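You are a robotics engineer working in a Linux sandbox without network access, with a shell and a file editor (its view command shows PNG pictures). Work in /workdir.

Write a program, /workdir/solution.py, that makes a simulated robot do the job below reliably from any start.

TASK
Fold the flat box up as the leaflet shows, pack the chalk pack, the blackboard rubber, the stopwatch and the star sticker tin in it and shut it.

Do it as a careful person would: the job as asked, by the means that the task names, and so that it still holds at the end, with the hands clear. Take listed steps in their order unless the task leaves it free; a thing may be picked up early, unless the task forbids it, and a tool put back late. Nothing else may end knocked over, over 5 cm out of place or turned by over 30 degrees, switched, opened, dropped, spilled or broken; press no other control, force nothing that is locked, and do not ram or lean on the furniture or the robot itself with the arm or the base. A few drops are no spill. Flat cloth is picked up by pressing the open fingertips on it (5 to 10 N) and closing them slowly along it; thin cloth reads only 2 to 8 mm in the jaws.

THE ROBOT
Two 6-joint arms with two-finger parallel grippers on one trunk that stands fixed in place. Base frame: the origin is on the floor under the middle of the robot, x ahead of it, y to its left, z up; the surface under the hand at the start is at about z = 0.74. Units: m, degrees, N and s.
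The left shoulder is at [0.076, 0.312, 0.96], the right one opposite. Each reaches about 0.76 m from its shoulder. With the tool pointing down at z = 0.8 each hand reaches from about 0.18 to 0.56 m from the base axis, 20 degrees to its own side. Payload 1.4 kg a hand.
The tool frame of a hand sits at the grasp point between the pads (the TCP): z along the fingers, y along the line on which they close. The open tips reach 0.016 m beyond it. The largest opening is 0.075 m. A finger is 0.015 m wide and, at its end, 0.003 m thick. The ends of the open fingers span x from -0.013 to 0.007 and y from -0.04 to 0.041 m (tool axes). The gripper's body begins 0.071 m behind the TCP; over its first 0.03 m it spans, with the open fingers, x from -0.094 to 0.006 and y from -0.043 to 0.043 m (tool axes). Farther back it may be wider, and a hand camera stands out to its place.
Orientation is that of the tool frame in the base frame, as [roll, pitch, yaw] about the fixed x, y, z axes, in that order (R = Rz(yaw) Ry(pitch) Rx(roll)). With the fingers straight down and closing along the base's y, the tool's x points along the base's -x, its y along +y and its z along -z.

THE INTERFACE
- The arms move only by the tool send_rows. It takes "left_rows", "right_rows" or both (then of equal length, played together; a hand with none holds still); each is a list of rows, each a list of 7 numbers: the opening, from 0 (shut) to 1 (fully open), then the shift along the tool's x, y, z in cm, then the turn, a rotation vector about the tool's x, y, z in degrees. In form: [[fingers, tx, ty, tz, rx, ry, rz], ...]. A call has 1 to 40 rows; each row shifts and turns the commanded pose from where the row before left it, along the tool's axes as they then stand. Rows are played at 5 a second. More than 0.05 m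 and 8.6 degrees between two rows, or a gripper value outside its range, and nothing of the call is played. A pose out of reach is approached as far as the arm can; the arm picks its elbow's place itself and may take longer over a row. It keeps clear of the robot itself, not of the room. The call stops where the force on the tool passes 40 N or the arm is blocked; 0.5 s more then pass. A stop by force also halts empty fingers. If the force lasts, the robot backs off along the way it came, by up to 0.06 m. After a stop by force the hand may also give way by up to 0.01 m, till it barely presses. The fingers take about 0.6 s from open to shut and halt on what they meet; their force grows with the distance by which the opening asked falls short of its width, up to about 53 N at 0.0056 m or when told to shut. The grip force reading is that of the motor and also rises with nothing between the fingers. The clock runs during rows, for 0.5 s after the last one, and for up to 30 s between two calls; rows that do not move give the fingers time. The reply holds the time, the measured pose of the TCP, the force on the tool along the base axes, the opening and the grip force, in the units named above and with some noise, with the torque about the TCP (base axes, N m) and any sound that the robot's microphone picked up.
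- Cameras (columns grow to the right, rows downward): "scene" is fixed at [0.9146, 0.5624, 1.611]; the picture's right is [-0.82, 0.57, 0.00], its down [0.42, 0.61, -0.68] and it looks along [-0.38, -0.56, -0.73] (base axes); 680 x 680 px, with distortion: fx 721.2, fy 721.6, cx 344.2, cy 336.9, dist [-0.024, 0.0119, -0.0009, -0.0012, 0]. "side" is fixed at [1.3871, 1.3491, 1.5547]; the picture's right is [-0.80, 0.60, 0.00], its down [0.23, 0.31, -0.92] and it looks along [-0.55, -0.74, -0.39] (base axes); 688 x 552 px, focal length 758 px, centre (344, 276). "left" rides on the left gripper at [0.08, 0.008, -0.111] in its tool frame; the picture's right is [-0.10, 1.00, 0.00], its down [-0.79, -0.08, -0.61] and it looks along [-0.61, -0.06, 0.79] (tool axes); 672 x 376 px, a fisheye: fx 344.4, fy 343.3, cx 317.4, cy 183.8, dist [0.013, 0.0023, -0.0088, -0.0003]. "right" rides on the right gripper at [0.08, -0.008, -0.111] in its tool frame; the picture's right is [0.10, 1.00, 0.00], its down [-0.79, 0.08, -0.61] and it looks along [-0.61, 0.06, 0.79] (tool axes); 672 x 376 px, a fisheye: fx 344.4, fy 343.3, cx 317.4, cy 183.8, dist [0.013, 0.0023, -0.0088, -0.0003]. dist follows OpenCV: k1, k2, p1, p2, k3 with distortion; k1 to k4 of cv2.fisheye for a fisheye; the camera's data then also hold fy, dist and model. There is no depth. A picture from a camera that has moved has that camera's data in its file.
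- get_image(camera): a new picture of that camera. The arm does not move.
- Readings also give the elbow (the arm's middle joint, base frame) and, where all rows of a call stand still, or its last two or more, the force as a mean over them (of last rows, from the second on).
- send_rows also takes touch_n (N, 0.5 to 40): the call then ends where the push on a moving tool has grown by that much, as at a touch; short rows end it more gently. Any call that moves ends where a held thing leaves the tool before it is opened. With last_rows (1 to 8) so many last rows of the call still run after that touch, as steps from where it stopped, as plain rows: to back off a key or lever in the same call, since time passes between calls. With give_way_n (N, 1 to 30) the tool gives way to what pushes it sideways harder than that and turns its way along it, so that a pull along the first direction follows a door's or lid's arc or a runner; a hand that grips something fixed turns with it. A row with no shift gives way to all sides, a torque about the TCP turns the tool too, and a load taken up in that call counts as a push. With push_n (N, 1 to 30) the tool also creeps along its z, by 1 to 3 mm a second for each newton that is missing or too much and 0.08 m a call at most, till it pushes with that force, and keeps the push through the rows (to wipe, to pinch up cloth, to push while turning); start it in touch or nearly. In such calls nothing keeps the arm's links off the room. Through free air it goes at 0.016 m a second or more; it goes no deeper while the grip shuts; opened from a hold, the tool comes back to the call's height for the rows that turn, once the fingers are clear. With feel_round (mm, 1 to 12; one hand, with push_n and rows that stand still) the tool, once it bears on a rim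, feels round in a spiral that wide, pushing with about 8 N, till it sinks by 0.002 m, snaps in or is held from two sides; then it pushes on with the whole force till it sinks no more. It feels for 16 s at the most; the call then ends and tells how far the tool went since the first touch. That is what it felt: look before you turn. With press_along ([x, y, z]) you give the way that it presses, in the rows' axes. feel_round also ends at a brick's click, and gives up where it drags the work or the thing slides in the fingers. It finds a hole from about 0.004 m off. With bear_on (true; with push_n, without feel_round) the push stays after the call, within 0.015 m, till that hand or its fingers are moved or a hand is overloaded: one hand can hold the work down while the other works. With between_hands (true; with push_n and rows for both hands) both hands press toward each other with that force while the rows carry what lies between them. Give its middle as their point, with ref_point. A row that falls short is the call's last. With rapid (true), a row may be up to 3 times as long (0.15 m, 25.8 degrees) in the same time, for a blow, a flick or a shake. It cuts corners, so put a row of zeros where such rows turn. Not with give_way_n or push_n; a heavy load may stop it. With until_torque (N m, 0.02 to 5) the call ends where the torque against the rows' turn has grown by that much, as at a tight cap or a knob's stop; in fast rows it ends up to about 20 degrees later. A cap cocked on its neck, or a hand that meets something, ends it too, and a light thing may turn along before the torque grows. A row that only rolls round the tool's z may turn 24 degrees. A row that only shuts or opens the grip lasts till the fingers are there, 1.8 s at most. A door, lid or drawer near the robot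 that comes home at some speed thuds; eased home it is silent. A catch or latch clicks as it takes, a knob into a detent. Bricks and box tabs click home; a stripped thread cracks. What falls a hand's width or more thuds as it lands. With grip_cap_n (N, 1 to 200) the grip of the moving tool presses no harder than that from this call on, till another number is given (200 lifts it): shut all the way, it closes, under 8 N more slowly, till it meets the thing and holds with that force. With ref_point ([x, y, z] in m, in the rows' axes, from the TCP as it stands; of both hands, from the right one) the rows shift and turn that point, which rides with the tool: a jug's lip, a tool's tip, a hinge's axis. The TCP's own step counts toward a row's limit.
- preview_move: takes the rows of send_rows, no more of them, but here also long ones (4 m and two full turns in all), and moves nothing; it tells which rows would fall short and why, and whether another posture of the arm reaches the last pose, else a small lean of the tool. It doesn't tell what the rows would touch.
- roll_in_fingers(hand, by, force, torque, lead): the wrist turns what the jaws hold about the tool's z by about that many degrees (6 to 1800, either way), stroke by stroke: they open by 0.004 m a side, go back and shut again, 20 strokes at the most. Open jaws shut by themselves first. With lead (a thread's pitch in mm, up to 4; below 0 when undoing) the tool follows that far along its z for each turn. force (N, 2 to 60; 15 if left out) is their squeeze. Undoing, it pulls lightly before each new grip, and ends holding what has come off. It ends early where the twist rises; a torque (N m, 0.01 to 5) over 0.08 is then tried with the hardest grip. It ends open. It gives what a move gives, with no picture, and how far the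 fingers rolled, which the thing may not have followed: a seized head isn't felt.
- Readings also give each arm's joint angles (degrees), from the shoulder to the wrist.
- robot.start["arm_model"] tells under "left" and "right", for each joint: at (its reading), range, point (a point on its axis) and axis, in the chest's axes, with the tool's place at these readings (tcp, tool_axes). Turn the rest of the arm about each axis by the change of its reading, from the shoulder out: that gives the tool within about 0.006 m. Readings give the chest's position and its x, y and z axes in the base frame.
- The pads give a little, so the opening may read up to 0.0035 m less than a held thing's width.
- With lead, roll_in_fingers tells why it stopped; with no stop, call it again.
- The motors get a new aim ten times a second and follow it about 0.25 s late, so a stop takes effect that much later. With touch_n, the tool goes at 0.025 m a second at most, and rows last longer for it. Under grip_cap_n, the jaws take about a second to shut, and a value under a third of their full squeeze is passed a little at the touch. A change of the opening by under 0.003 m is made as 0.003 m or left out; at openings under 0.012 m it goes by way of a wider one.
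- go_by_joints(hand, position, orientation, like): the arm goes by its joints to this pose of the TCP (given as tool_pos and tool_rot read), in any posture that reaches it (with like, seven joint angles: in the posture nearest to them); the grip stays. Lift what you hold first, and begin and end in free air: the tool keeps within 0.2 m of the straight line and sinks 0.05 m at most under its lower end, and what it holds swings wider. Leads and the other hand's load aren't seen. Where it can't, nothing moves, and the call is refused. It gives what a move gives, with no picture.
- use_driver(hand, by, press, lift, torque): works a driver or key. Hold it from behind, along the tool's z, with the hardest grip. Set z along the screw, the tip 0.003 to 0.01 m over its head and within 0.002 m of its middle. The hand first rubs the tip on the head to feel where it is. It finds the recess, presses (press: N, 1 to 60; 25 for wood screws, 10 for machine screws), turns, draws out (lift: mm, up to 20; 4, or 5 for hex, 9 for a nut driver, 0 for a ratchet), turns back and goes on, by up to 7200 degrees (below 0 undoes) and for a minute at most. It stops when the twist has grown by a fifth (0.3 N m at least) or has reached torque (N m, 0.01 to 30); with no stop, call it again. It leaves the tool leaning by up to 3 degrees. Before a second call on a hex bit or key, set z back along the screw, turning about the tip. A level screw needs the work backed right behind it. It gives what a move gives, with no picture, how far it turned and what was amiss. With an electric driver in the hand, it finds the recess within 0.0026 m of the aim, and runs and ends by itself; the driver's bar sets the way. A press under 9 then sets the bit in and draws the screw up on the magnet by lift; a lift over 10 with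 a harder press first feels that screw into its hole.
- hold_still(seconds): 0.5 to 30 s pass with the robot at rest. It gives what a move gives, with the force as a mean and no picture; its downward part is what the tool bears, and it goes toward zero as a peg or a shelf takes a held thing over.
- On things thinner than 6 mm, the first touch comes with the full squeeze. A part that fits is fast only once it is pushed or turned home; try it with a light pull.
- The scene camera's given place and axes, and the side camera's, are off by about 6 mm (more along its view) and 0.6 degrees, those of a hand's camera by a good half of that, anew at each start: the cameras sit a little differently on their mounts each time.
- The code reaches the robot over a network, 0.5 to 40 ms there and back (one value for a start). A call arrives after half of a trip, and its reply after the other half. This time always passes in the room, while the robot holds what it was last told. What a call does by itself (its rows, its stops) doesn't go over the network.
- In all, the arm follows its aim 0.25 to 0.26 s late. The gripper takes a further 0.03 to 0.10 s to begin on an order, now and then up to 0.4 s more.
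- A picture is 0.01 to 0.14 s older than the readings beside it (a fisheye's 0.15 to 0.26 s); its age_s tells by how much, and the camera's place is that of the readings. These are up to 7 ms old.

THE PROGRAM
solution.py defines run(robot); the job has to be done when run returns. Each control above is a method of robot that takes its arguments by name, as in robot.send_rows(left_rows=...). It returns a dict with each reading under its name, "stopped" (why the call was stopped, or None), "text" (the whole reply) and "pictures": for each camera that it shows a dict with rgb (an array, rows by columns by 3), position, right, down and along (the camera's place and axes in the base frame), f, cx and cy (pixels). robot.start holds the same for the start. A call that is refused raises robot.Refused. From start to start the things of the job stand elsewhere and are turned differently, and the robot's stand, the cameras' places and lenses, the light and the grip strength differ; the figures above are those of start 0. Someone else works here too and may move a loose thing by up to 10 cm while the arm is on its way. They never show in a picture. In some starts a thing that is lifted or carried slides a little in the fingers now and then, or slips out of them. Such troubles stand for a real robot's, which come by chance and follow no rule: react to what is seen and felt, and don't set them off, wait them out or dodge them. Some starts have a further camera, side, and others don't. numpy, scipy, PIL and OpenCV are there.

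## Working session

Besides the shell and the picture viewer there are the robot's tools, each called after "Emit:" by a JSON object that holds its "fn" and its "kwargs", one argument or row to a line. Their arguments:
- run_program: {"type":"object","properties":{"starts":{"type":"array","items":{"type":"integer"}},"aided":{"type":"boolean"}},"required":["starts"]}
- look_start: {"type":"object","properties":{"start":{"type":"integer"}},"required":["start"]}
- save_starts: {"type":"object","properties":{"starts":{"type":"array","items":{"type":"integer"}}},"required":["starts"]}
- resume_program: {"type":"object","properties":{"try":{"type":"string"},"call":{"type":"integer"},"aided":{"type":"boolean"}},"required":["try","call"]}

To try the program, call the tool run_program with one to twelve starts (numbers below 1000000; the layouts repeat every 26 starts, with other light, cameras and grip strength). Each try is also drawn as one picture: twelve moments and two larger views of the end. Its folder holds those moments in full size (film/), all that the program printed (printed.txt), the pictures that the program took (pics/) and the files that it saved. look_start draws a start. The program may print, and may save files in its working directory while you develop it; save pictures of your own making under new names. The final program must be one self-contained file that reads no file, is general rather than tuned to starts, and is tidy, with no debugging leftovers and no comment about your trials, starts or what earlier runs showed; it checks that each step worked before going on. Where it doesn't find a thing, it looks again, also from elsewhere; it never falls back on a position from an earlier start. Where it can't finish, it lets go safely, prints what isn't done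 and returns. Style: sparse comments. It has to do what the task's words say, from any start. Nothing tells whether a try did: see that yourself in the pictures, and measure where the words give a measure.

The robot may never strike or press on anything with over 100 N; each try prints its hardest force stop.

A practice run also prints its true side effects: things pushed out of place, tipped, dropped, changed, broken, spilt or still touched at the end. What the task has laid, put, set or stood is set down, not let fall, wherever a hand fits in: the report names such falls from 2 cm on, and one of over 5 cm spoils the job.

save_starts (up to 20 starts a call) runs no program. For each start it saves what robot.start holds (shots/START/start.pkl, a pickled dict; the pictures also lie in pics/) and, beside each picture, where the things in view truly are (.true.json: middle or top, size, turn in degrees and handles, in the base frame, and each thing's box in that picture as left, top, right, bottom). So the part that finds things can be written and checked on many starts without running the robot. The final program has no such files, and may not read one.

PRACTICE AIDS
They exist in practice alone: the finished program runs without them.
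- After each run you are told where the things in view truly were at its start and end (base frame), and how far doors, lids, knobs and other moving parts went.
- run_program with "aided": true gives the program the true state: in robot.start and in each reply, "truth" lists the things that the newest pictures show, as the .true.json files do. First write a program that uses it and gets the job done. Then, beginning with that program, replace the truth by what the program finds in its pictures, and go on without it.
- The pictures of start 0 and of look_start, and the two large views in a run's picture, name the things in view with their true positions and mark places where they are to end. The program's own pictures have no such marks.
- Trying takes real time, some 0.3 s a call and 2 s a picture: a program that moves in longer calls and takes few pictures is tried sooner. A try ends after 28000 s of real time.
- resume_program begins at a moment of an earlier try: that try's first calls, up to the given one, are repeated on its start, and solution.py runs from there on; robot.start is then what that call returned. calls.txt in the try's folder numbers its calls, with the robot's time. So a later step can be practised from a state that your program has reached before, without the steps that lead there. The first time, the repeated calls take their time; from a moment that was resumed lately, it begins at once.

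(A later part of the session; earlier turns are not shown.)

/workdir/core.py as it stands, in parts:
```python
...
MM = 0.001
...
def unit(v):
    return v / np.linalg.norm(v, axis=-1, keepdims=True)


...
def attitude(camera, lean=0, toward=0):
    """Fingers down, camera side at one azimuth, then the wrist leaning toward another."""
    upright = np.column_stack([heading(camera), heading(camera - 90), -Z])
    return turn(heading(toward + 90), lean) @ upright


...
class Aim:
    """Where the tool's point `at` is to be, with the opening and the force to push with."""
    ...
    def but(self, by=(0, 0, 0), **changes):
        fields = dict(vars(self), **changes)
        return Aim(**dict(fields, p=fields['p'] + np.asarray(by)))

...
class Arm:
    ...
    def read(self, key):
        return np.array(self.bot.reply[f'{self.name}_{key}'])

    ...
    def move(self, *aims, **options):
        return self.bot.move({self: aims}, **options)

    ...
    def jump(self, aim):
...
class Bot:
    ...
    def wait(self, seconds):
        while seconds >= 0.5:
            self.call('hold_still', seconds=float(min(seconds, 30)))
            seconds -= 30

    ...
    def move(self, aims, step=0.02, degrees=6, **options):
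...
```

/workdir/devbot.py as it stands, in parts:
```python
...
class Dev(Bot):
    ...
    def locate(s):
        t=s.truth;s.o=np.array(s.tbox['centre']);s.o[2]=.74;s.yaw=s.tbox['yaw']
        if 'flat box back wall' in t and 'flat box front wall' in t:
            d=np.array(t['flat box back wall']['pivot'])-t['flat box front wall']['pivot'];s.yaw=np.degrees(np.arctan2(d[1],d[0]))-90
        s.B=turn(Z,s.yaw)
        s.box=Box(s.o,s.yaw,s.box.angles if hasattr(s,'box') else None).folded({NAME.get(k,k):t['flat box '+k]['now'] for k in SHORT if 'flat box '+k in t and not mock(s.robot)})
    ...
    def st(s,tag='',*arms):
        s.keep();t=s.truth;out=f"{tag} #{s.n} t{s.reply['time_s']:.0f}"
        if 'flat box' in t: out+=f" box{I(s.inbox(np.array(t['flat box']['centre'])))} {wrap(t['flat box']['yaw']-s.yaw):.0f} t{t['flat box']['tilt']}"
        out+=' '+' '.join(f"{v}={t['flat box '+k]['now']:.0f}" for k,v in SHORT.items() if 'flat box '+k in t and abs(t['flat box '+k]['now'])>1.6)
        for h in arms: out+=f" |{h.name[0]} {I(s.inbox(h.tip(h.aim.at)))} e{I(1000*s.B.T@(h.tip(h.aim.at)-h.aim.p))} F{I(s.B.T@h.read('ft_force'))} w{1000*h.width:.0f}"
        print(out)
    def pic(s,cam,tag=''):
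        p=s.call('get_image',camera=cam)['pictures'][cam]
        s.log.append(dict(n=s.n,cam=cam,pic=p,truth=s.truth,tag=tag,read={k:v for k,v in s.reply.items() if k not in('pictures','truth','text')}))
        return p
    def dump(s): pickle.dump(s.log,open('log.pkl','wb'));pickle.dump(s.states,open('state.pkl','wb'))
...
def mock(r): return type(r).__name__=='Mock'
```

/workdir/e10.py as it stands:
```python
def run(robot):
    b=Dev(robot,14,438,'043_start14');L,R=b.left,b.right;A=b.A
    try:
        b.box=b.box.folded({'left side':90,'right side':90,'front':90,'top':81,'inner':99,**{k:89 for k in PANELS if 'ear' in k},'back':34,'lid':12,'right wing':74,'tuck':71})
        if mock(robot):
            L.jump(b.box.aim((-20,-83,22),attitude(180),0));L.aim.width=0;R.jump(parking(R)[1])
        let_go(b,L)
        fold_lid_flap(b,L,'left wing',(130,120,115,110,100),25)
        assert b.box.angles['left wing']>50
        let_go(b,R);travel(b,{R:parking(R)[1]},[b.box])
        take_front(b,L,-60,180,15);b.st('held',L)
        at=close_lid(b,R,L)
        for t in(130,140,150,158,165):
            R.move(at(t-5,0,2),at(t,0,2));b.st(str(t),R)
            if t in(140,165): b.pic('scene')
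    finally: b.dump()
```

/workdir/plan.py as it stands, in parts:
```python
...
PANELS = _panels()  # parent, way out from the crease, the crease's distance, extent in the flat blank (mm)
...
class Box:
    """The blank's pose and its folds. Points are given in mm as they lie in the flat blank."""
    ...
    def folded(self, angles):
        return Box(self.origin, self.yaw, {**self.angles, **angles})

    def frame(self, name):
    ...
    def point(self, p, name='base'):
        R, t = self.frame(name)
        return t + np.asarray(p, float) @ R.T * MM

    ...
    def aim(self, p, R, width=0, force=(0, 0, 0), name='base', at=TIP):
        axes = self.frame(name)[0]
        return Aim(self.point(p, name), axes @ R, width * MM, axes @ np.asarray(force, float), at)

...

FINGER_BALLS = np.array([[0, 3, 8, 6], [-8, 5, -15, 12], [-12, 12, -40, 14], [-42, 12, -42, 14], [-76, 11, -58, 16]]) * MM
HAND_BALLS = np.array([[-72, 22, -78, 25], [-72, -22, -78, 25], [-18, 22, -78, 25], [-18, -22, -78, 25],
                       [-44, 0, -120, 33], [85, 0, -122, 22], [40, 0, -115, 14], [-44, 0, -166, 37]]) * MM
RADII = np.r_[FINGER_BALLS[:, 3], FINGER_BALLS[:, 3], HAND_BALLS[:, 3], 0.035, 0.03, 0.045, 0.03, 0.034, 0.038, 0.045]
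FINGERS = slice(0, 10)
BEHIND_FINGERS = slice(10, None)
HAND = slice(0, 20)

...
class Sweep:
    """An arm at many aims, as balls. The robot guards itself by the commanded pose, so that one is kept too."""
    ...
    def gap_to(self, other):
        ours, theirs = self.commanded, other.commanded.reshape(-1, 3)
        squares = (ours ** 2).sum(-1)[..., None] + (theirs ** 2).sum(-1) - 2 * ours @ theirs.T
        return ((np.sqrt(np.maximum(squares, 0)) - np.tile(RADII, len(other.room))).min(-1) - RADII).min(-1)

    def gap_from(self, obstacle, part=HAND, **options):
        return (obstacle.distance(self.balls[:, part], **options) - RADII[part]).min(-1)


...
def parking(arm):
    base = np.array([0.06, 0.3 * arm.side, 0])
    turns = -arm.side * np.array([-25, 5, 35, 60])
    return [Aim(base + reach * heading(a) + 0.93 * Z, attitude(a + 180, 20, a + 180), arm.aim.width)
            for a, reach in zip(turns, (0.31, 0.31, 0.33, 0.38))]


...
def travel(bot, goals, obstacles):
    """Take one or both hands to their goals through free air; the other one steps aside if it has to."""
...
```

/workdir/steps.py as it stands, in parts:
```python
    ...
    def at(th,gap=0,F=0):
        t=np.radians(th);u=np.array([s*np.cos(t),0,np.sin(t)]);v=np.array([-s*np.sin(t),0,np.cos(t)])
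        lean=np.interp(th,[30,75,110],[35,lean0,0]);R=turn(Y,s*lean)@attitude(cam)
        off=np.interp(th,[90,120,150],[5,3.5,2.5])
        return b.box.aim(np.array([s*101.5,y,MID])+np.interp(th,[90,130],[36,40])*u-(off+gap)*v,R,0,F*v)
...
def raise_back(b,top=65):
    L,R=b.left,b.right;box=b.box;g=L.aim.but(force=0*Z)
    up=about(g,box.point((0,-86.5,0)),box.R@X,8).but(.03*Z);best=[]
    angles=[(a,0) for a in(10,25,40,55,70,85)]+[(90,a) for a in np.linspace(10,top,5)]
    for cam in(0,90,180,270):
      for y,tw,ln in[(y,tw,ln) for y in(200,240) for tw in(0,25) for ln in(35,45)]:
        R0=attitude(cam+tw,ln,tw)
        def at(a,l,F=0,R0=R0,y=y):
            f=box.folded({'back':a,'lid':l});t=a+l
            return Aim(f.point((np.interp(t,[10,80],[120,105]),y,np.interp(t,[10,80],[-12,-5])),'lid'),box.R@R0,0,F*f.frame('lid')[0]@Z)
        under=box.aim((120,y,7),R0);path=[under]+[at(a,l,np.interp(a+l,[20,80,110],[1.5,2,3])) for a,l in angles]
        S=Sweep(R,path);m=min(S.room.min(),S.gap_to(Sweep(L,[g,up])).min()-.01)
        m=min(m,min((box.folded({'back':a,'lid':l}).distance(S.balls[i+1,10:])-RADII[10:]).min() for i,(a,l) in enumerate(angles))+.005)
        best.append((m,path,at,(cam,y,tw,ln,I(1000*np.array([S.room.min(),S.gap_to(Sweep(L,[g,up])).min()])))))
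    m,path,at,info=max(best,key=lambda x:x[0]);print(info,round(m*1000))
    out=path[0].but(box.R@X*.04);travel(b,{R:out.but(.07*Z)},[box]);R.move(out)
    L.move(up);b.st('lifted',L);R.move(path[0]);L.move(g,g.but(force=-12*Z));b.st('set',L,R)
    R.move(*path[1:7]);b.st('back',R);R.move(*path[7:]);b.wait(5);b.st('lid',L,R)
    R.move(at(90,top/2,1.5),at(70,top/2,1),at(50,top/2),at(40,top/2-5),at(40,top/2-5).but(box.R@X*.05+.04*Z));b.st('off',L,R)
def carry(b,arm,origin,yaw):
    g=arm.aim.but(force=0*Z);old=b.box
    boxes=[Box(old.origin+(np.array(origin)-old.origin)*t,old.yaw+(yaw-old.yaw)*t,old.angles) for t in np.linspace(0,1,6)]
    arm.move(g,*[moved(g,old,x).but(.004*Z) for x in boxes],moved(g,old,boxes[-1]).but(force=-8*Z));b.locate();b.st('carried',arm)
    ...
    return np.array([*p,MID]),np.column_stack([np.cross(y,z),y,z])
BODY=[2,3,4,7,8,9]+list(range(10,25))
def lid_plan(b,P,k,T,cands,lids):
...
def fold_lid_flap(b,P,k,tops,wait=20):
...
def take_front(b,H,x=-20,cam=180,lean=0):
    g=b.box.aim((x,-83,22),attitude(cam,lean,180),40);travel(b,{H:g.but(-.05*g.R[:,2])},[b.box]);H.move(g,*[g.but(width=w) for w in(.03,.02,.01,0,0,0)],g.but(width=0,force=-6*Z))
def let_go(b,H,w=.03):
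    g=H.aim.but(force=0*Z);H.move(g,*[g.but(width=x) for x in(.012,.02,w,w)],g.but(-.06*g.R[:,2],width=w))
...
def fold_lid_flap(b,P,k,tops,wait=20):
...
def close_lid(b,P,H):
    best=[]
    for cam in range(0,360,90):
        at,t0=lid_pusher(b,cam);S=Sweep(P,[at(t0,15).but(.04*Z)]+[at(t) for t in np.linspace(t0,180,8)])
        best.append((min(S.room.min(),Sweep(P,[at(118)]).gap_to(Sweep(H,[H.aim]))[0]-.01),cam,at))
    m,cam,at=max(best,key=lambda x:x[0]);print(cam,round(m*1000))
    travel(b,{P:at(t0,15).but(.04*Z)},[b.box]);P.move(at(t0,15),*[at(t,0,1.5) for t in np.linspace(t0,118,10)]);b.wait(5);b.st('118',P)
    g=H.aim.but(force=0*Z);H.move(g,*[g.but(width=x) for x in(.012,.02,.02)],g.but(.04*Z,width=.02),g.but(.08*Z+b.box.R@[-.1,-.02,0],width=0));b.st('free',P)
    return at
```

```bash
cd /workdir; python - <<'E'
s=open('plan.py').read()
old=s[s.index("FINGER_BALLS ="):s.index("HAND_BALLS =")]
s=s.replace(old,'''FINGER_BALLS = np.array([[0, 2, 9, 5], [-14, 3, -3, 5], [0, 3, -5, 6], [-27, 5, -16, 7], [-6, 6, -20, 11], [-43, 8, -30, 10],
                         [-12, 12, -40, 14], [-38, 12, -46, 14], [-60, 11, -45, 12], [-76, 11, -58, 16]]) * MM
''')
s=s.replace("slice(0, 10)","slice(0, 20)").replace("slice(10, None)","slice(20, None)").replace("HAND = slice(0, 20)","HAND = slice(0, 30)")
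open('plan.py','w').write(s)
s=open('steps.py').read()
s=s.replace("BODY=[2,3,4,7,8,9]+list(range(10,25))","BODY=[5,6,7,8,9]+list(range(15,35))").replace(",10:])-RADII[10:]",",20:])-RADII[20:]")
s+='''
FRONT=('front','top','inner','left front ear','right front ear')
def pick_wall(b,H,S):
    c=[b.box.aim((x,-83,24),attitude(cam,l,0),40) for x in(-75,-50,-25,0,25,50,75) for cam in(0,180) for l in(-35,-20,0,20,35)]
    W=Sweep(H,c);m=np.min([W.room+.005,W.gap_to(S)-.008,Sweep(H,[a.but(-.05*a.R[:,2]) for a in c]).gap_to(S)-.008,W.gap_from(b.box,skip=FRONT)+.008],0)
    j=np.argmax(m);return c[j],m[j]
'''
open('steps.py','w').write(s)
s=open('e10.py').read()
s=s.replace("L,-60,180,15","L,-30,180,0").replace("        assert b.box.angles['left wing']>50\n","")
open('e10.py','w').write(s)
s=open('steps.py').read()
s=s.replace("P.move(at(t0,15),*[at(t,0,1.5) for t in np.linspace(t0,118,10)]);b.wait(5);b.st('118',P)","""P.move(at(t0,15),*[at(t,0,1.5) for t in np.linspace(t0,70,4)]);b.st('70',P);b.pic('scene')
    for t in(80,90,100,110,118): P.move(at(t,0,1.5));b.st(str(t),P)""")
open('steps.py','w').write(s)
E
cat core.py plan.py devbot.py steps.py e10.py > solution.py; python mock.py 14 .324 -.121 -84
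```

```text
left wing 115 ((-117, 250), (90, -1), 20, 18)
(50,-83,24) 6
grip; top; off; held; 180 26
70; 80; 90; 100; 110; 118; free; 130; 140; 150; 158; 165; MOCK END 89.60000000000005
```

Emit:
{"fn": "resume_program", "kwargs": {
  "try": "043_start14",
  "call": 438,
  "aided": true
}}

```text
start 14: the program ran to its end; ended at 1118 s after 59 calls; force stops 0; side effects: desk box lid is still touched; desk box flap is still touched; picture: runs/047_start14/film.png
truly, at the start (base frame, m): flat box middle [0.364, -0.112, 0.741], turned -132.0 degrees; chalk pack middle [0.488, 0.113, 0.754], turned 51.0 degrees; flat box inside top [0.366, -0.113, 0.743], turned -132.0 degrees; blackboard rubber middle [0.558, 0.051, 0.754], turned 44.0 degrees; stopwatch middle [0.563, 0.197, 0.753], turned 58.0 degrees; star sticker tin middle [0.633, 0.132, 0.753], turned 33.0 degrees; flat box front wall middle [0.282, -0.038, 0.741], turned to -0.0 degrees (shut 90.0, open 0.0); flat box right side middle [0.28, -0.206, 0.741], turned to 0.0 degrees (shut 90.0, open 0.0); flat box wall top middle [0.261, -0.019, 0.741], turned to -0.0 degrees (shut 90.0, open 0.0); flat box left front ear middle [0.365, 0.057, 0.741], turned to -0.0 degrees (shut 90.0, open 0.0); flat box right front ear middle [0.196, -0.131, 0.741], turned to -0.0 degrees (shut 90.0, open 0.0); flat box inner wall middle [0.241, -0.001, 0.741], turned to -0.0 degrees (shut 90.0, open 0.0); flat box back wall middle [0.447, -0.187, 0.741], turned to -0.0 degrees (shut 90.0, open 0.0); flat box left side middle [0.449, -0.018, 0.741], turned to 0.0 degrees (shut 90.0, open 0.0); flat box right back ear middle [0.362, -0.28, 0.741], turned to 0.0 degrees (shut 90.0, open 0.0);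 desk things tray middle [0.558, 0.119, 0.746], turned 48.0 degrees
truly, at the end (base frame, m): flat box middle [0.23, -0.111, 0.741], turned -89.0 degrees; chalk pack middle [0.488, 0.113, 0.754], turned 51.0 degrees; flat box inside top [0.231, -0.111, 0.743], turned -89.0 degrees; blackboard rubber middle [0.558, 0.051, 0.754], turned 44.0 degrees; stopwatch middle [0.563, 0.197, 0.753], turned 58.0 degrees; star sticker tin middle [0.633, 0.132, 0.753], turned 33.0 degrees; flat box lid middle [0.306, -0.11, 0.862], turned to 45.5 degrees (shut 90.0, open 0.0); flat box back wall middle [0.326, -0.109, 0.764], turned to 66.3 degrees (shut 90.0, open 0.0); flat box left lid wing middle [0.285, -0.006, 0.859], turned to 69.6 degrees (shut 90.0, open 0.0); flat box right back ear middle [0.315, -0.183, 0.765], turned to 90.0 degrees (shut 90.0, open 0.0); flat box left side middle [0.227, -0.01, 0.766], turned to 90.2 degrees (shut 90.0, open 0.0); flat box left back ear middle [0.311, -0.036, 0.766], turned to 89.9 degrees (shut 90.0, open 0.0); flat box right lid wing middle [0.29, -0.212, 0.858], turned to 74.3 degrees (shut 90.0, open 0.0); flat box lid flap middle [0.257, -0.111, 0.945], turned to 46.5 degrees (shut 90.0, open 0.0); flat box left front ear middle [0.145, -0.041, 0.766], turned to 89.6 degrees (shut 90.0, open 0.0); flat box right side middle [0.232, -0.212, 0.766], turned to 91.5 degrees (shut 90.0, open 0.0)
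truly, parts that move: flat box front wall turns from 90 (shut) to 0 (open) degrees: -0 at the start, -0 to 90.6 on the way, 89.5 at the end; flat box right side turns from 90 (shut) to 0 (open) degrees: 0 at the start, 0 to 91.5 on the way, 91.5 at the end; flat box wall top turns from 90 (shut) to 0 (open) degrees: -0 at the start, -0 to 84.2 on the way, 83.4 at the end; flat box left front ear turns from 90 (shut) to 0 (open) degrees: -0 at the start, -0 to 90.8 on the way, 89.6 at the end; flat box right front ear turns from 90 (shut) to 0 (open) degrees: -0 at the start, -0 to 90.9 on the way, 89.6 at the end; flat box inner wall turns from 90 (shut) to 0 (open) degrees: -0 at the start, -0 to 98 on the way, 95.7 at the end; flat box back wall turns from 90 (shut) to 0 (open) degrees: -0 at the start, -0 to 84.5 on the way, 66.3 at the end; flat box left side turns from 90 (shut) to 0 (open) degrees: 0 at the start, 0 to 90.2 on the way, 90.2 at the end
#452 t1043 box(-24,15,2) -2 t0 Rs=92 RF=91 LB=90 F=91 T=82 I=97 tuck=71 |l (-118,208,110) e(-1,2,-1) F(-2,-2,0) w2
  box moved 454 (-24,16,8) (-100,154,148) (43,-74,47)
top #454 t1050 box(-24,16,8) -3 t4 Rs=92 LF=90 RF=90 LB=90 F=90 T=84 I=96 lid=11 tuck=71 Lw=118 |l (-100,154,148) e(-11,4,-2) F(-4,1,0) w2 |r (43,-74,47) e(-7,9,23) F(5,-1,20) w9
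off #458 t1081 box(0,0,5) 0 t2 Rs=92 LF=90 RF=90 LB=90 F=90 T=84 I=96 lid=7 tuck=71 Lw=70
  box moved 460 (12,-5,1) (-98,156,146) (118,-95,73)
  box moved 466 (18,-1,1) (-30,-85,20) (190,21,187)
held #466 t1096 box(18,-1,1) -1 t0 Ls=90 Rs=92 LF=90 RF=90 LB=90 RB=90 F=90 T=84 I=97 B=31 |l (-30,-85,20) e(0,-2,-2) F(1,0,7) w9
180 14
70 #472 t1104 box(18,-1,1) -1 t0 Ls=90 LF=90 RF=90 F=90 T=84 I=97 lid=12 tuck=71 Lw=70 Rw=74 |r (22,187,183) e(2,12,5) F(0,10,3) w0
80 #475 t1106 box(18,-1,1) -1 t0 Ls=90 LF=90 RF=90 F=90 T=84 I=97 lid=16 tuck=71 Lw=70 Rw=74 |r (22,141,189) e(2,3,1) F(1,-1,2) w0
90 #477 t1107 box(18,-1,1) -1 t0 Ls=90 LF=90 RF=90 F=90 T=84 I=97 lid=16 tuck=71 Lw=70 Rw=74 |r (22,98,186) e(2,-1,-5) F(-1,3,0) w0
100 #479 t1108 box(18,-1,2) -1 t0 Ls=90 LF=90 RF=90 F=90 T=84 I=97 lid=16 tuck=71 Lw=70 Rw=74 |r (22,65,186) e(2,-2,-4) F(-1,8,1) w0
110 #481 t1108 box(18,-1,2) -1 t0 Ls=90 LF=90 RF=90 F=90 T=84 I=97 lid=20 tuck=71 Lw=70 Rw=74 |r (23,41,180) e(3,-2,-5) F(-1,5,2) w0
118 #483 t1110 box(18,-1,1) -1 t0 Ls=90 LF=90 RF=90 F=90 T=84 I=97 lid=25 tuck=71 Lw=70 Rw=74 |r (22,29,171) e(2,3,-2) F(1,2,2) w0
  box moved 485 (17,-50,1) (-129,-105,101) (23,27,171)
free #485 t1113 box(17,-50,1) -2 t0 Ls=90 LF=90 F=90 T=83 I=96 B=83 lid=16 tuck=70 Lw=70 Rw=74 |r (23,27,171) e(3,1,-2) F(0,2,1) w0
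  box moved 487 (17,-74,1) (-129,-106,101) (25,2,147)
130 #487 t1114 box(17,-74,1) -2 t0 Ls=90 LF=90 LB=90 RB=90 T=83 B=84 lid=16 tuck=70 Lw=70 Rw=74 |r (25,2,147) e(5,-4,-5) F(-1,3,0) w0
  box moved 489 (16,-91,1) (-130,-105,101) (25,-12,129)
140 #489 t1115 box(16,-91,1) -2 t0 Ls=90 Rs=92 LF=90 LB=90 RB=90 B=84 lid=17 tuck=70 Lw=70 Rw=74 |r (25,-12,129) e(5,-5,-4) F(0,4,4) w0
150 #492 t1116 box(16,-91,1) -2 t0 Ls=90 Rs=92 LF=90 LB=90 RB=90 B=71 lid=35 tuck=72 Lw=70 Rw=74 |r (25,-8,123) e(5,7,11) F(2,3,13) w0
  box moved 494 (15,-103,1) (-131,-106,101) (25,-14,91)
158 #494 t1117 box(15,-103,1) -3 t0 Ls=90 Rs=92 LF=90 LB=90 RB=90 B=68 lid=43 tuck=52 Lw=70 Rw=74 |r (25,-14,91) e(5,5,-5) F(2,2,3) w0
165 #496 t1118 box(14,-104,1) -4 t0 Ls=90 Rs=92 LF=90 LB=90 RB=90 B=66 lid=46 tuck=46 Lw=70 Rw=74 |r (23,-11,81) e(3,9,-1) F(0,3,5) w0
```

```bash
cd /workdir
cat >> steps.py <<'E'
def pick_wall(b,H,S):
    c=[b.box.aim((x,-83,24),attitude(cam,l,0),40) for x in(-75,-50,-25,0,25,50,75) for cam in(0,180) for l in(-35,-20,0,20,35)]
    W=Sweep(H,c);own=W.gap_from(b.box,skip=FRONT);m=np.min([W.room+.005,W.gap_to(S)-.008,Sweep(H,[a.but(-.05*a.R[:,2]) for a in c]).gap_to(S)-.008,np.where(own<.006,-1,own)],0)
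    j=np.argmax(m);return c[j],m[j]
def lid_state(box,t):
    l0=box.angles['lid'];return box.folded({'back':min(89,t-l0),'lid':max(l0,t-89)})
def tuck_driver(b,cam,x=25):
    box=b.box
    def at(t,gap=0,F=0,r=12,tuck=None,lean=None):
        f=lid_state(box,t).folded({'tuck':tuck or box.angles['tuck']+F});lean=np.interp(t,[46,90,130,160],[15,5,5,25]) if lean is None else lean
        A=f.frame('lid')[0];tip=f.point((x,298.5+r,-1.5-gap),'tuck');rad=unit(box.point((x,86.5,np.interp(t,[70,100],[0,50])))-tip)
        return Aim(tip,box.R@attitude(cam,lean,-90),0,F*(rad+.3*A[:,2]))
    return at
def close_lid(b,P,H):
    best=[];t0=b.box.angles['back']+b.box.angles['lid']
    for cam in range(0,360,90):
        at=tuck_driver(b,cam);S=Sweep(P,[at(t0,15).but(.04*Z)]+[at(t,0,6) for t in np.linspace(t0,160,8)])
        best.append((min(S.room.min(),Sweep(P,[at(112)]).gap_to(Sweep(H,[H.aim]))[0]-.01,Sweep(P,[at(t0,15)]).gap_from(b.box)[0]),cam,at))
    m,cam,at=max(best,key=lambda x:x[0]);print(cam,round(m*1000))
    travel(b,{P:at(t0,15).but(.04*Z)},[b.box]);P.move(at(t0,15),at(t0),at(t0+8,0,1.5),at(t0+16,0,3),at(t0+24,0,4));b.st('70',P);b.pic('scene')
    for t in(80,90,100,112): P.move(at(t,0,np.interp(t,[70,100],[4,6])));b.st(str(t),P)
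    g=H.aim.but(force=0*Z);H.move(g,*[g.but(width=x) for x in(.012,.02,.02)],g.but(.04*Z,width=.02),g.but(.08*Z+b.box.R@[-.1,-.02,0],width=0));b.st('free',P)
    return at
E
cat > e10.py <<'E'
def run(robot):
    b=Dev(robot,14,438,'043_start14');L,R=b.left,b.right;A=b.A
    try:
        b.box=b.box.folded({'left side':90,'right side':90,'front':90,'top':81,'inner':99,**{k:89 for k in PANELS if 'ear' in k},'back':34,'lid':12,'right wing':74,'tuck':71})
        if mock(robot):
            L.jump(b.box.aim((-20,-83,22),attitude(180),0));L.aim.width=0;R.jump(parking(R)[1])
        let_go(b,L)
        fold_lid_flap(b,L,'left wing',(130,120,115,110,100),25)
        let_go(b,R);travel(b,{R:parking(R)[1]},[b.box]);b.locate()
        take_front(b,L,-30,180,0);b.st('held',L)
        carry(b,L,(.36,-.12,.74),-100)
        if mock(robot): b.box=Box((.36,-.12,.74),-100,b.box.angles)
        b.pic('scene');b.locate();b.st('ready');print(b.box.angles)
        at=close_lid(b,R,L)
        for t in(122,130,138,146,154):
            R.move(at(t,0,np.interp(t,[120,150],[6,4])));b.st(str(t),R)
            if t in(138,154): b.pic('scene')
    finally: b.dump()
E
cat core.py plan.py devbot.py steps.py e10.py > solution.py; python mock.py 14 .324 -.121 -84
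```

```text
left wing 115 ((-117, 250), (90, -1), 20, 18)
(50,-83,24) 3
grip; top; off; held; carried; ready; {'base': 0.0, 'front': 90, 'top': 81, 'inner': 99, 'back': 34, 'lid': 12, 'tuck': 71, 'left side': 90, 'left front ear': 89, 'left back ear': 89, 'left wing': 66.69999999999999, 'right side': 90, 'right front ear': 89, 'right back ear': 89, 'right wing': 74}
180 -14
  REACH right row 16 / 17 [ 0.572 -0.118  0.958] [15. 54. 33. 78. 90. 97.] -1.0
70; 80; 90; 100; 112; free; 122; 130; 138; 146; 154; MOCK END 86.90000000000005
```

```bash
cd /workdir; sed -i 's/(.36,-.12,.74),-100/(.35,-.13,.74),-125/g' e10.py; cat core.py plan.py devbot.py steps.py e10.py > solution.py; python mock.py 14 .324 -.121 -84 | cut -c1-100
```

```text
left wing 115 ((-117, 250), (90, -1), 20, 18)
(50,-83,24) 3
grip; top; off; held; carried; ready; {'base': 0.0, 'front': 90, 'top': 81, 'inner': 99, 'back': 34,
180 -14
  REACH right row 16 / 17 [ 0.572 -0.118  0.958] [15. 54. 33. 78. 90. 97.] -1.0
70; 80; 90; 100; 112; free; 122; 130; 138; 146; 154; MOCK END 87.90000000000005
```

```bash
cd /workdir; grep -n "mock(robot)" e10.py; python - <<'E'
s=open('e10.py').read()
s=s.replace("if mock(robot): b.box=Box((.35,-.13,.74),-125,b.box.angles)","if mock(robot): b.box=Box((.35,-.13,.74),-125,b.box.angles);b.locate=lambda:0")
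open('e10.py','w').write(s)
E
cat core.py plan.py devbot.py steps.py e10.py > solution.py; python mock.py 14 .324 -.121 -84 | cut -c1-100
```

```text
5:        if mock(robot):
12:        if mock(robot): b.box=Box((.35,-.13,.74),-125,b.box.angles)
left wing 115 ((-117, 250), (90, -1), 20, 18)
(50,-83,24) 3
grip; top; off; held; carried; ready; {'base': 0.0, 'front': 90, 'top': 81, 'inner': 99, 'back': 34,
0 4
70; 80; 90; 100; 112; free; 122; 130; 138; 146; 154; MOCK END 87.30000000000004
```

Emit:
{"fn": "resume_program", "kwargs": {
  "try": "043_start14",
  "call": 438,
  "aided": true
}}

```text
start 14: the program crashed; ended at 1108 s after 47 calls; force stops 0; side effects: desk box front is still touched; desk box inner is still touched; desk box lid is still touched; desk box flap is still touched; picture: runs/048_start14/film.png
truly, at the start (base frame, m): flat box middle [0.364, -0.112, 0.741], turned -132.0 degrees; chalk pack middle [0.488, 0.113, 0.754], turned 51.0 degrees; flat box inside top [0.366, -0.113, 0.743], turned -132.0 degrees; blackboard rubber middle [0.558, 0.051, 0.754], turned 44.0 degrees; stopwatch middle [0.563, 0.197, 0.753], turned 58.0 degrees; star sticker tin middle [0.633, 0.132, 0.753], turned 33.0 degrees; flat box front wall middle [0.282, -0.038, 0.741], turned to -0.0 degrees (shut 90.0, open 0.0); flat box right side middle [0.28, -0.206, 0.741], turned to 0.0 degrees (shut 90.0, open 0.0); flat box wall top middle [0.261, -0.019, 0.741], turned to -0.0 degrees (shut 90.0, open 0.0); flat box left front ear middle [0.365, 0.057, 0.741], turned to -0.0 degrees (shut 90.0, open 0.0); flat box right front ear middle [0.196, -0.131, 0.741], turned to -0.0 degrees (shut 90.0, open 0.0); flat box inner wall middle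 [0.241, -0.001, 0.741], turned to -0.0 degrees (shut 90.0, open 0.0); flat box back wall middle [0.447, -0.187, 0.741], turned to -0.0 degrees (shut 90.0, open 0.0); flat box left side middle [0.449, -0.018, 0.741], turned to 0.0 degrees (shut 90.0, open 0.0); flat box right back ear middle [0.362, -0.28, 0.741], turned to 0.0 degrees (shut 90.0, open 0.0); desk things tray middle [0.558, 0.119, 0.746], turned 48.0 degrees
truly, at the end (base frame, m): flat box middle [0.343, -0.131, 0.741], turned -125.0 degrees; chalk pack middle [0.488, 0.113, 0.754], turned 51.0 degrees; flat box inside top [0.345, -0.132, 0.743], turned -125.0 degrees; blackboard rubber middle [0.558, 0.051, 0.754], turned 44.0 degrees; stopwatch middle [0.563, 0.197, 0.753], turned 58.0 degrees; star sticker tin middle [0.633, 0.132, 0.753], turned 33.0 degrees; flat box inner wall middle [0.278, -0.085, 0.767], turned to 97.5 degrees (shut 90.0, open 0.0); flat box front wall middle [0.272, -0.081, 0.766], turned to 90.1 degrees (shut 90.0, open 0.0); flat box lid flap middle [0.372, -0.151, 0.948], turned to 64.3 degrees (shut 90.0, open 0.0); flat box left front ear middle [0.316, -0.024, 0.766], turned to 89.7 degrees (shut 90.0, open 0.0); flat box wall top middle [0.275, -0.083, 0.791], turned to 83.1 degrees (shut 90.0, open 0.0); flat box lid middle [0.407, -0.175, 0.867], turned to 32.6 degrees (shut 90.0, open 0.0); flat box left side middle [0.401, -0.047, 0.766], turned to 90.2 degrees (shut 90.0, open 0.0); flat box right lid wing middle [0.333, -0.248, 0.865], turned to 74.3 degrees (shut 90.0, open 0.0); flat box right side middle [0.285, -0.214, 0.766], turned to 89.8 degrees (shut 90.0, open 0.0); flat box left lid wing middle [0.452, -0.079, 0.865], turned to 66.3 degrees (shut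 90.0, open 0.0)
truly, parts that move: flat box front wall turns from 90 (shut) to 0 (open) degrees: -0 at the start, -0 to 90.4 on the way, 90.1 at the end; flat box right side turns from 90 (shut) to 0 (open) degrees: 0 at the start, 0 to 89.8 on the way, 89.8 at the end; flat box wall top turns from 90 (shut) to 0 (open) degrees: -0 at the start, -0 to 83.1 on the way, 83.1 at the end; flat box left front ear turns from 90 (shut) to 0 (open) degrees: -0 at the start, -0 to 89.9 on the way, 89.7 at the end; flat box right front ear turns from 90 (shut) to 0 (open) degrees: -0 at the start, -0 to 89.9 on the way, 89.7 at the end; flat box inner wall turns from 90 (shut) to 0 (open) degrees: -0 at the start, -0 to 98 on the way, 97.5 at the end; flat box back wall turns from 90 (shut) to 0 (open) degrees: -0 at the start, -0 to 34 on the way, 33.8 at the end; flat box left side turns from 90 (shut) to 0 (open) degrees: 0 at the start, 0 to 90.2 on the way, 90.2 at the end
e(-3,-2,-3) F(-9,-2,5) w9
  box moved 470 (16,24,1) (-64,-17,18) (162,35,187)
carried #470 t1097 box(0,0,1) 0 t0 Ls=90 Rs=90 LF=90 RF=90 LB=90 F=90 T=83 I=98 tuck=71 Rw=74 |l (-34,-83,18) e(1,-5,-4) F(1,2,8) w9
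ready #471 t1097 box(0,0,1) 0 t0 Ls=90 Rs=90 LF=90 RF=90 LB=90 F=90 T=83 I=98 tuck=71 Rw=74
{'base': 0.0, 'front': 90.4, 'top': 83.1, 'inner': 97.5, 'back': 34.0, 'lid': 13.0, 'tuck': 70.9, 'left side': 90.2, 'left front ear': 89.9, 'left back ear': 90.0, 'left wing': 66.3, 'right side': 89.8, 'right front ear': 89.9, 'right back ear': 90.1, 'right wing': 74.3}
270 0
70 #475 t1104 box(0,0,1) 0 t0 Ls=90 Rs=90 LF=90 RF=90 F=90 T=83 I=98 lid=24 tuck=71 Rw=74 |r (27,158,200) e(2,1,-6) F(0,3,4) w0
80 #478 t1104 box(0,0,1) 0 t0 Ls=90 Rs=90 LF=90 RF=90 F=90 T=83 I=98 lid=25 tuck=71 Rw=74 |r (27,121,209) e(2,-3,-6) F(-5,6,6) w0
90 #480 t1106 box(0,0,1) 0 t0 Ls=90 Rs=90 LF=90 RF=90 F=90 T=83 I=98 lid=26 tuck=71 Rw=74 |r (28,83,210) e(3,-4,-8) F(-6,6,5) w0
100 #482 t1106 box(0,0,1) 0 t0 Ls=90 Rs=90 LF=90 RF=90 F=90 T=83 I=98 lid=28 tuck=70 Rw=74 |r (27,60,207) e(2,10,-7) F(-2,4,5) w0
112 #484 t1108 box(0,0,1) 0 t0 Ls=90 Rs=90 LF=90 RF=90 F=90 T=83 I=98 lid=33 tuck=64 Rw=74 |r (25,57,206) e(0,43,4) F(0,16,11) w0
Traceback (most recent call last):
  File "solution.py", line 870, in run
    at=close_lid(b,R,L)
  File "solution.py", line 855, in close_lid
    g=H.aim.but(force=0*Z);H.move(g,*[g.but(width=x) for x in(.012,.02,.02)],g.but(.04*Z,width=.02),g.but(.08*Z+b.box.R@[-.1,-.02,0],width=0));b.st('free',P)
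                           ~~~~~~^^^^^^^^^^^^^^^^^^^^^^^^^^^^^^^^^^^^^^^^^^^^^^^^^^^^^^^^^^^^^^^^^^^^^^^^^^^^^^^^^^^^^^^^^^^^^^^^^^^^^^^^^^^^^
  File "solution.py", line 193, in move
    return self.bot.move({self: aims}, **options)
           ~~~~~~~~~~~~~^^^^^^^^^^^^^^^^^^^^^^^^^
  File "solution.py", line 251, in move
    self.check(part)
    ~~~~~~~~~~^^^^^^
  File "solution.py", line 479, in check
    if 'short' in t: raise Exception(('SHORT',s.n,t[t.index('('):][:110],t[:40]))
                     ^^^^^^^^^^^^^^^^^^^^^^^^^^^^^^^^^^^^^^^^^^^^^^^^^^^^^^^^^^^^
Exception: ('SHORT', 485, '(row 1: the arm would meet the other arm; short by 0.013 m and 2.0 degrees; another posture of the arm reaches', 'left hand would fall short: row 1, 2, 6,')
```

```bash
cd /workdir; cat >> steps.py <<'E'
def close_lid(b,P,H):
    best=[];t0=b.box.angles['back']+b.box.angles['lid']
    for cam in(0,180):
        at=tuck_driver(b,cam,50);S=Sweep(P,[at(t0,15).but(.04*Z)]+[at(t,0,6) for t in np.linspace(t0,160,8)])
        best.append((min(S.room.min(),Sweep(P,[at(92,0,6)]).gap_to(Sweep(H,[H.aim]))[0]-.01),cam,at))
    m,cam,at=max(best,key=lambda x:x[0]);print(cam,round(m*1000))
    travel(b,{P:at(t0,15).but(.04*Z)},[b.box]);P.move(at(t0,15),at(t0),at(t0+8,0,1.5),at(t0+16,0,3),at(t0+24,0,4),at(80,0,5),at(92,0,6));b.pic('scene');b.st('92',P)
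    g=H.aim.but(force=0*Z);H.move(g,*[g.but(width=x) for x in(.012,.02,.02)],g.but(.04*Z,width=.02));travel(b,{H:parking(H)[1]},[lid_state(b.box,92)]);b.st('free',P)
    return at
E
cat > e10.py <<'E'
def run(robot):
    b=Dev(robot,14,471,'048_start14');L,R=b.left,b.right;A=b.A
    try:
        b.box=b.box.folded({'left side':90,'right side':90,'front':90,'top':81,'inner':99,**{k:89 for k in PANELS if 'ear' in k},'back':34,'lid':13,'right wing':74,'left wing':66,'tuck':71})
        if mock(robot):
            L.jump(b.box.aim((-34,-83,22),attitude(180),0));L.aim.width=0;R.jump(parking(R)[1])
        at=close_lid(b,R,L)
        for t in(102,112,122,130,138,146,154):
            R.move(at(t,0,np.interp(t,[120,150],[6,4])));b.st(str(t),R)
            if t in(122,138,154): b.pic('scene')
    finally: b.dump()
E
cat core.py plan.py devbot.py steps.py e10.py > solution.py; python mock.py 14 .343 -.131 -125 | cut -c1-100
```

```text
0 30
92; free; 102; 112; 122; 130; 138; 146; 154; MOCK END 19.799999999999994
```

Emit:
{"fn": "resume_program", "kwargs": {
  "try": "048_start14",
  "call": 471,
  "aided": true
}}

```text
start 14: the program ran to its end; ended at 1119 s after 28 calls; force stops 0; side effects: none; picture: runs/049_start14/film.png
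truly, at the start (base frame, m): flat box middle [0.364, -0.112, 0.741], turned -132.0 degrees; chalk pack middle [0.488, 0.113, 0.754], turned 51.0 degrees; flat box inside top [0.366, -0.113, 0.743], turned -132.0 degrees; blackboard rubber middle [0.558, 0.051, 0.754], turned 44.0 degrees; stopwatch middle [0.563, 0.197, 0.753], turned 58.0 degrees; star sticker tin middle [0.633, 0.132, 0.753], turned 33.0 degrees; flat box front wall middle [0.282, -0.038, 0.741], turned to -0.0 degrees (shut 90.0, open 0.0); flat box right side middle [0.28, -0.206, 0.741], turned to 0.0 degrees (shut 90.0, open 0.0); flat box wall top middle [0.261, -0.019, 0.741], turned to -0.0 degrees (shut 90.0, open 0.0); flat box left front ear middle [0.365, 0.057, 0.741], turned to -0.0 degrees (shut 90.0, open 0.0); flat box right front ear middle [0.196, -0.131, 0.741], turned to -0.0 degrees (shut 90.0, open 0.0); flat box inner wall middle [0.241, -0.001, 0.741], turned to -0.0 degrees (shut 90.0, open 0.0); flat box back wall middle [0.447, -0.187, 0.741], turned to -0.0 degrees (shut 90.0, open 0.0); flat box left side middle [0.449, -0.018, 0.741], turned to 0.0 degrees (shut 90.0, open 0.0); flat box right back ear middle [0.362, -0.28, 0.741], turned to 0.0 degrees (shut 90.0, open 0.0); desk things tray middle [0.558, 0.119, 0.746], turned 48.0 degrees
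truly, at the end (base frame, m): flat box middle [0.342, -0.13, 0.741], turned -125.0 degrees; chalk pack middle [0.488, 0.113, 0.754], turned 51.0 degrees; flat box inside top [0.344, -0.131, 0.743], turned -125.0 degrees; blackboard rubber middle [0.558, 0.051, 0.754], turned 44.0 degrees; stopwatch middle [0.563, 0.197, 0.753], turned 58.0 degrees; star sticker tin middle [0.633, 0.132, 0.753], turned 33.0 degrees; flat box wall top middle [0.274, -0.082, 0.791], turned to 82.7 degrees (shut 90.0, open 0.0); flat box right front ear middle [0.232, -0.142, 0.767], turned to 89.6 degrees (shut 90.0, open 0.0); flat box inner wall middle [0.277, -0.084, 0.767], turned to 96.4 degrees (shut 90.0, open 0.0); flat box front wall middle [0.271, -0.08, 0.766], turned to 89.5 degrees (shut 90.0, open 0.0); flat box right side middle [0.284, -0.214, 0.766], turned to 88.7 degrees (shut 90.0, open 0.0); flat box left front ear middle [0.315, -0.023, 0.766], turned to 89.6 degrees (shut 90.0, open 0.0); flat box right back ear middle [0.368, -0.239, 0.767], turned to 90.1 degrees (shut 90.0, open 0.0); flat box left side middle [0.4, -0.047, 0.766], turned to 90.2 degrees (shut 90.0, open 0.0); flat box back wall middle [0.431, -0.192, 0.754], turned to 29.1 degrees (shut 90.0, open 0.0); flat box left back ear middle [0.453, -0.117, 0.766], turned to 90.0 degrees (shut 90.0, open 0.0)
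truly, parts that move: flat box front wall turns from 90 (shut) to 0 (open) degrees: -0 at the start, -0 to 90.4 on the way, 89.5 at the end; flat box right side turns from 90 (shut) to 0 (open) degrees: 0 at the start, 0 to 89.8 on the way, 88.7 at the end; flat box wall top turns from 90 (shut) to 0 (open) degrees: -0 at the start, -0 to 83.1 on the way, 82.7 at the end; flat box left front ear turns from 90 (shut) to 0 (open) degrees: -0 at the start, -0 to 89.9 on the way, 89.6 at the end; flat box right front ear turns from 90 (shut) to 0 (open) degrees: -0 at the start, -0 to 89.9 on the way, 89.6 at the end; flat box inner wall turns from 90 (shut) to 0 (open) degrees: -0 at the start, -0 to 98 on the way, 96.4 at the end; flat box back wall turns from 90 (shut) to 0 (open) degrees: -0 at the start, -0 to 81.1 on the way, 29.1 at the end; flat box left side turns from 90 (shut) to 0 (open) degrees: 0 at the start, 0 to 90.2 on the way, 90.2 at the end
0 30
92 #476 t1104 box(0,0,1) 0 t0 Ls=90 Rs=90 LF=90 RF=90 F=90 T=83 I=98 lid=30 tuck=78 Rw=74 |r (52,76,210) e(2,-3,-7) F(-4,2,4) w0
free #482 t1112 box(0,0,1) 0 t0 Rs=90 RF=90 LB=90 RB=90 T=83 B=68 lid=30 tuck=78 Lw=66 Rw=74 |r (52,74,210) e(2,-5,-8) F(-2,2,4) w0
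102 #484 t1113 box(0,0,1) 0 t0 Rs=90 RF=90 RB=90 T=83 I=96 B=76 lid=32 tuck=78 Lw=66 Rw=74 |r (52,40,205) e(2,-2,-8) F(-5,3,5) w0
112 #486 t1114 box(0,0,1) 0 t0 Rs=90 RF=90 RB=90 T=83 I=96 B=81 lid=36 tuck=78 Lw=66 Rw=74 |r (52,13,195) e(2,-1,-8) F(-5,2,7) w0
122 #488 t1115 box(0,0,1) 0 t0 Rs=90 RF=90 RB=90 F=90 T=83 I=96 lid=44 tuck=78 Lw=66 Rw=74 |r (52,-8,182) e(2,3,-6) F(-5,1,4) w0
130 #491 t1116 box(0,0,1) 0 t0 Rs=90 RF=90 RB=90 F=90 T=83 I=96 lid=49 tuck=78 Lw=66 Rw=74 |r (52,-19,173) e(2,10,1) F(-1,1,5) w0
138 #493 t1117 box(0,0,1) 0 t0 Rs=89 RF=90 RB=90 F=90 T=83 I=96 lid=48 tuck=94 Lw=66 Rw=71 |r (53,-32,161) e(3,13,6) F(2,0,4) w0
146 #496 t1118 box(-1,-1,5) 0 t2 Ls=90 Rs=89 LF=90 RF=90 LB=90 RB=90 F=90 T=83 I=96 B=28 |r (57,-50,132) e(7,8,-4) F(0,1,2) w0
154 #498 t1119 box(0,-1,1) 0 t0 Ls=90 Rs=89 LF=90 RF=90 LB=90 RB=90 F=90 T=83 I=96 B=29 |r (57,-60,113) e(7,9,-2) F(-1,1,1) w0
```

```bash
cd /workdir
cat tl.py; cat fit0.py | head -60; cat cal0.py | head -60
```

```text
import pickle,numpy as np,cv2,json
from PIL import Image
def load(i): return pickle.load(open(f'/workdir/shots/{i}/start.pkl','rb'))
def truth(i,cam='scene'): return {t['name']:t for t in json.load(open(f'/workdir/shots/{i}/pics/000_{cam}.true.json'))['things']}
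def project(c,P):
    P=np.asarray(P,float); d=P-np.asarray(c['position'])
    x=d@np.asarray(c['right']);y=d@np.asarray(c['down']);z=d@np.asarray(c['along'])
    m=c.get('model')
    if m=='fisheye':
        r=np.hypot(x,y)+1e-12; th=np.arctan2(r,z); k=c['dist']
        td=th*(1+k[0]*th**2+k[1]*th**4+k[2]*th**6+k[3]*th**8)
        u=x/r*td;v=y/r*td
    else:
        u=x/z;v=y/z
        if m=='radial':
            k1,k2,p1,p2,k3=c['dist'];r2=u*u+v*v;g=1+k1*r2+k2*r2**2+k3*r2**3
            u,v=u*g+2*p1*u*v+p2*(r2+2*u*u),v*g+p1*(r2+2*v*v)+2*p2*u*v
    return np.stack([c['cx']+c['f']*u,c['cy']+c.get('fy',c['f'])*v],-1)
def ortho(c,org,ex,ey,xs,ys,res):
    X,Y=np.meshgrid(np.arange(xs[0],xs[1],res),np.arange(ys[1],ys[0],-res))
    P=np.asarray(org)+X[...,None]*np.asarray(ex)+Y[...,None]*np.asarray(ey)
    uv=project(c,P).astype(np.float32)
    return cv2.remap(c['rgb'],uv[...,0],uv[...,1],cv2.INTER_CUBIC)
from tl import *
from dev import *
from scipy import ndimage as ni
from scipy.optimize import least_squares
def mir(L): return L+[((-a[0],a[1]),(-b[0],b[1]),w) for a,b,w in L]
LINES=mir([((101.5,-78),(101.5,78),2.2),((108,83.2),(147,83.2),2.2),((108,-83.2),(147,-83.2),2.2),((97.5,145),(97.5,285),2.2),
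  ((103.7,90),(103.7,132),1.2),((103.7,-90),(103.7,-132),1.2),((42,-79.5),(72,-79.5),1.8),
  ((0,86.5),(95,86.5),2.2),((0,136.1),(92,136.1),2.2),((0,298.5),(88,298.5),2.2),((0,-86.5),(32,-86.5),2.2),((80,-86.5),(97,-86.5),2.2),((0,-139),(92,-139),4.0)])
def samples(lines,step=10):
    P=[];T=[];W=[];I=[]
    for i,(a,b,w) in enumerate(lines):
        a=np.array(a,float);b=np.array(b,float);n=max(1,int(round(np.linalg.norm(b-a)/step)))
        for k in range(n): P.append(a+(b-a)*(k+.5)/n);T.append(unit(b-a));W.append(w);I.append(i)
    P=np.c_[P,np.full(len(P),2.8)]/1000;T=np.c_[T,np.zeros(len(P))]
    return P,T,np.cross(T,Z),np.array(W),np.array(I)
def moved(c,d,about=None):
    R=rv(d[3:]);c=dict(c);p=np.asarray(c['position']);a=p if about is None else about
    c['position']=a+R@(p-a)+d[:3]
    for k in('right','down','along'): c[k]=R@np.asarray(c[k])
    return c
def prep(c):
    rgb=c['rgb'].astype(np.float32);g=rgb.mean(2);s=cv2.GaussianBlur(rgb,(0,0),1.5)
    warm=(s[...,0]>1.12*s[...,2])&(s.mean(2)>45)
    bad=cv2.morphologyEx((~warm).astype(np.uint8),cv2.MORPH_OPEN,np.ones((11,11),np.uint8))
    bad=cv2.dilate(bad,np.ones((9,9),np.uint8))
    L=np.log(np.maximum(g,0.0)+8);L[bad>0]=np.nan
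    return L
def look(L,uv):
    return ni.map_coordinates(L,[uv[...,1],uv[...,0]],order=1,cval=np.nan)
def coarse(c,L,o,B,rng=40):
    X,Y=np.meshgrid(np.arange(-200,200),np.arange(-220,360))
    P=o+(X[...,None]*B[:,0]+Y[...,None]*B[:,1]+2.8*Z)/1000
    im=look(L,project(c,P)).astype(np.float32);ok=np.isfinite(im);im[~ok]=0
    w=lambda a,sx,sy: cv2.GaussianBlur(a,(0,0),sigmaX=sx,sigmaY=sy)
    okf=ok.astype(np.float32);m=lambda sx,sy:w(im,sx,sy)/(w(okf,sx,sy)+1e-6)
    Rx=np.clip(m(7,5)-m(2.5,5),-.02,.04)*ok;Ry=np.clip(m(5,7)-m(5,2.5),-.02,.04)*ok
    S,T,N,W,_=samples(LINES,4);vert=np.abs(T[:,1])>.5;best=(-1,)
    for sc in (0.94,0.97,1,1.03,1.06):
      for a in np.radians(np.arange(-8,8.1,1.)):
        Q=(S[:,:2]*1000*sc)@rv(Z*a)[:2,:2].T
        acc=np.zeros((2*rng+1,2*rng+1),np.float32);RX=np.pad(Rx,100);RY=np.pad(Ry,100)
        for (x,y),v in zip(np.round(Q).astype(int)+[300,320],vert): acc+=(RX if v else RY)[y-rng:y+rng+1,x-rng:x+rng+1]
        j=np.unravel_index(acc.argmax(),acc.shape)
        if acc[j]>best[0]: best=(acc[j],a,sc,j[1]-rng,j[0]-rng)
    _,a,sc,dx,dy=best
    Q=(S*[sc,sc,1])@rv(Z*a).T+np.array([dx,dy,0])/1000
    uv=project(c,o+Q@B.T);ok=np.isfinite(look(L,uv))
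    r=least_squares(lambda d:np.r_[(project(moved(c,d),o+S[ok]@B.T)-uv[ok]).ravel()*.1,d[:3]/.01,d[3:]/.06],np.zeros(6),x_scale=.01)
    return moved(c,r.x)
def measure(c,L,o,B,rng):
    S,T,N,W,I=samples(LINES)
    ds=np.arange(-rng-12,rng+12.1,.5)/1000;ts=np.linspace(-4,4,9)/1000
    P=S[:,None,None]+N[:,None,None]*ds[None,:,None,None]+T[:,None,None]*ts[None,None,:,None]
    prof=look(L,project(c,o+P@B.T)).mean(2);out=[]
    for i in range(len(S)):
        x=np.arange(-24,25)*.5;w=W[i];k=np.exp(-x*x/(2*w*w));k2=np.exp(-x*x/(2*(2*w)**2));k=k2/k2.sum()-k/k.sum()
        r=np.convolve(prof[i],k,'valid')
        if np.isfinite(r).mean()<.7: continue
        r=np.nan_to_num(r);j=r.argmax()
        if 0<j<len(r)-1 and r[j]>0.006:
from a2 import *
res=pickle.load(open('fit14.pkl','rb'));s=load(14)
log=pickle.load(open('runs/006_start14/log.pkl','rb'))
o,B=boxframe(truth(14))
def grav(k,q):
    p,R,P,A=k.chain(q)
    pts=[(1,(P[1]+P[2])/2,1.3),(2,(P[2]+P[3])/2,1.0),(3,(P[3]+P[4])/2,.45),(4,(P[4]+P[5])/2,.4),(5,p+R@[-.04,0,-.09],.8)]
    return np.array([sum(np.cross(c-P[j],-9.81*m*Z)@A[j] for l,c,m in pts if l>=j) for j in range(6)])
out={}
for name in('right','left'):
    k=Kin(s,name);D=[]
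    for e,c,m in res:
        if e['cam']!=name or len(m['d'])<65: continue
        r=e['read'];p=np.array(r[name+'_tool_pos']);R=rpy(r[name+'_tool_rot']);c0=e['pic']
        q,_=k.ik(p,R,np.radians(r[name+'_joint angles'])[JOINTS])
        oo=o+(np.array([0,-.0007,0.0003]) if e['truth'].get('flat box',{}).get('centre',[0,0,0])[2]>.7415 else 0)
        D.append(dict(q=q,p=p,R=R,tc=R.T@(c0['position']-p),Rc=R.T@camR(c0),m=m,c=c,o=oo,g=grav(k,q)))
    c=s['pictures'][name] if name=='right' else log[0]['pic'];r=s if name=='right' else log[0]['read']
    p=np.array(r[name+'_tool_pos']);R=rpy(r[name+'_tool_rot'])
    tips=[tip(c,project(c,p+R@[.006,sg*.0385,.012])) for sg in(-1,1)];print(tips)
    def cam(x,d):
        p,R,_,_=k.chain(d['q']+x[:6]+x[12:18]*d['g']);c=dict(d['c']);c['position']=p+R@(d['tc']+x[6:9]);M=R@rv(x[9:12])@d['Rc']
        c['right'],c['down'],c['along']=M.T
        return c,p,R
    def ft(x):
        c,p,R=cam(x,D[0]);return np.concatenate([project(c,p+R@[.007,sg*.0385,.0115])-u for sg,u in zip((-1,1),tips)])/.5
    f=lambda x:np.concatenate([((project(cam(x,d)[0],d['o']+d['m']['S']@B.T)-d['m']['uv'])*d['m']['n']).sum(1)*d['m']['w']*.2 for d in D]+[ft(x),x[:6]/.03,x[6:9]/.004,x[9:12]/.006,x[12:18]/[1e-4,.001,.002,.01,.03,.01]])
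    r=least_squares(f,np.zeros(18),x_scale=.01,loss='soft_l1',f_scale=1);x=r.x
    print(name,'cost %.1f'%r.cost,'dq',np.round(np.degrees(x[:6]),2),'cam',np.round(x[6:9]*1000,1),np.round(np.degrees(x[9:12]),2),'sag',np.round(np.degrees(x[12:18]),2),ft(x).round(1))
    out[name]=x
pickle.dump(out,open('cal14.pkl','wb'))
```

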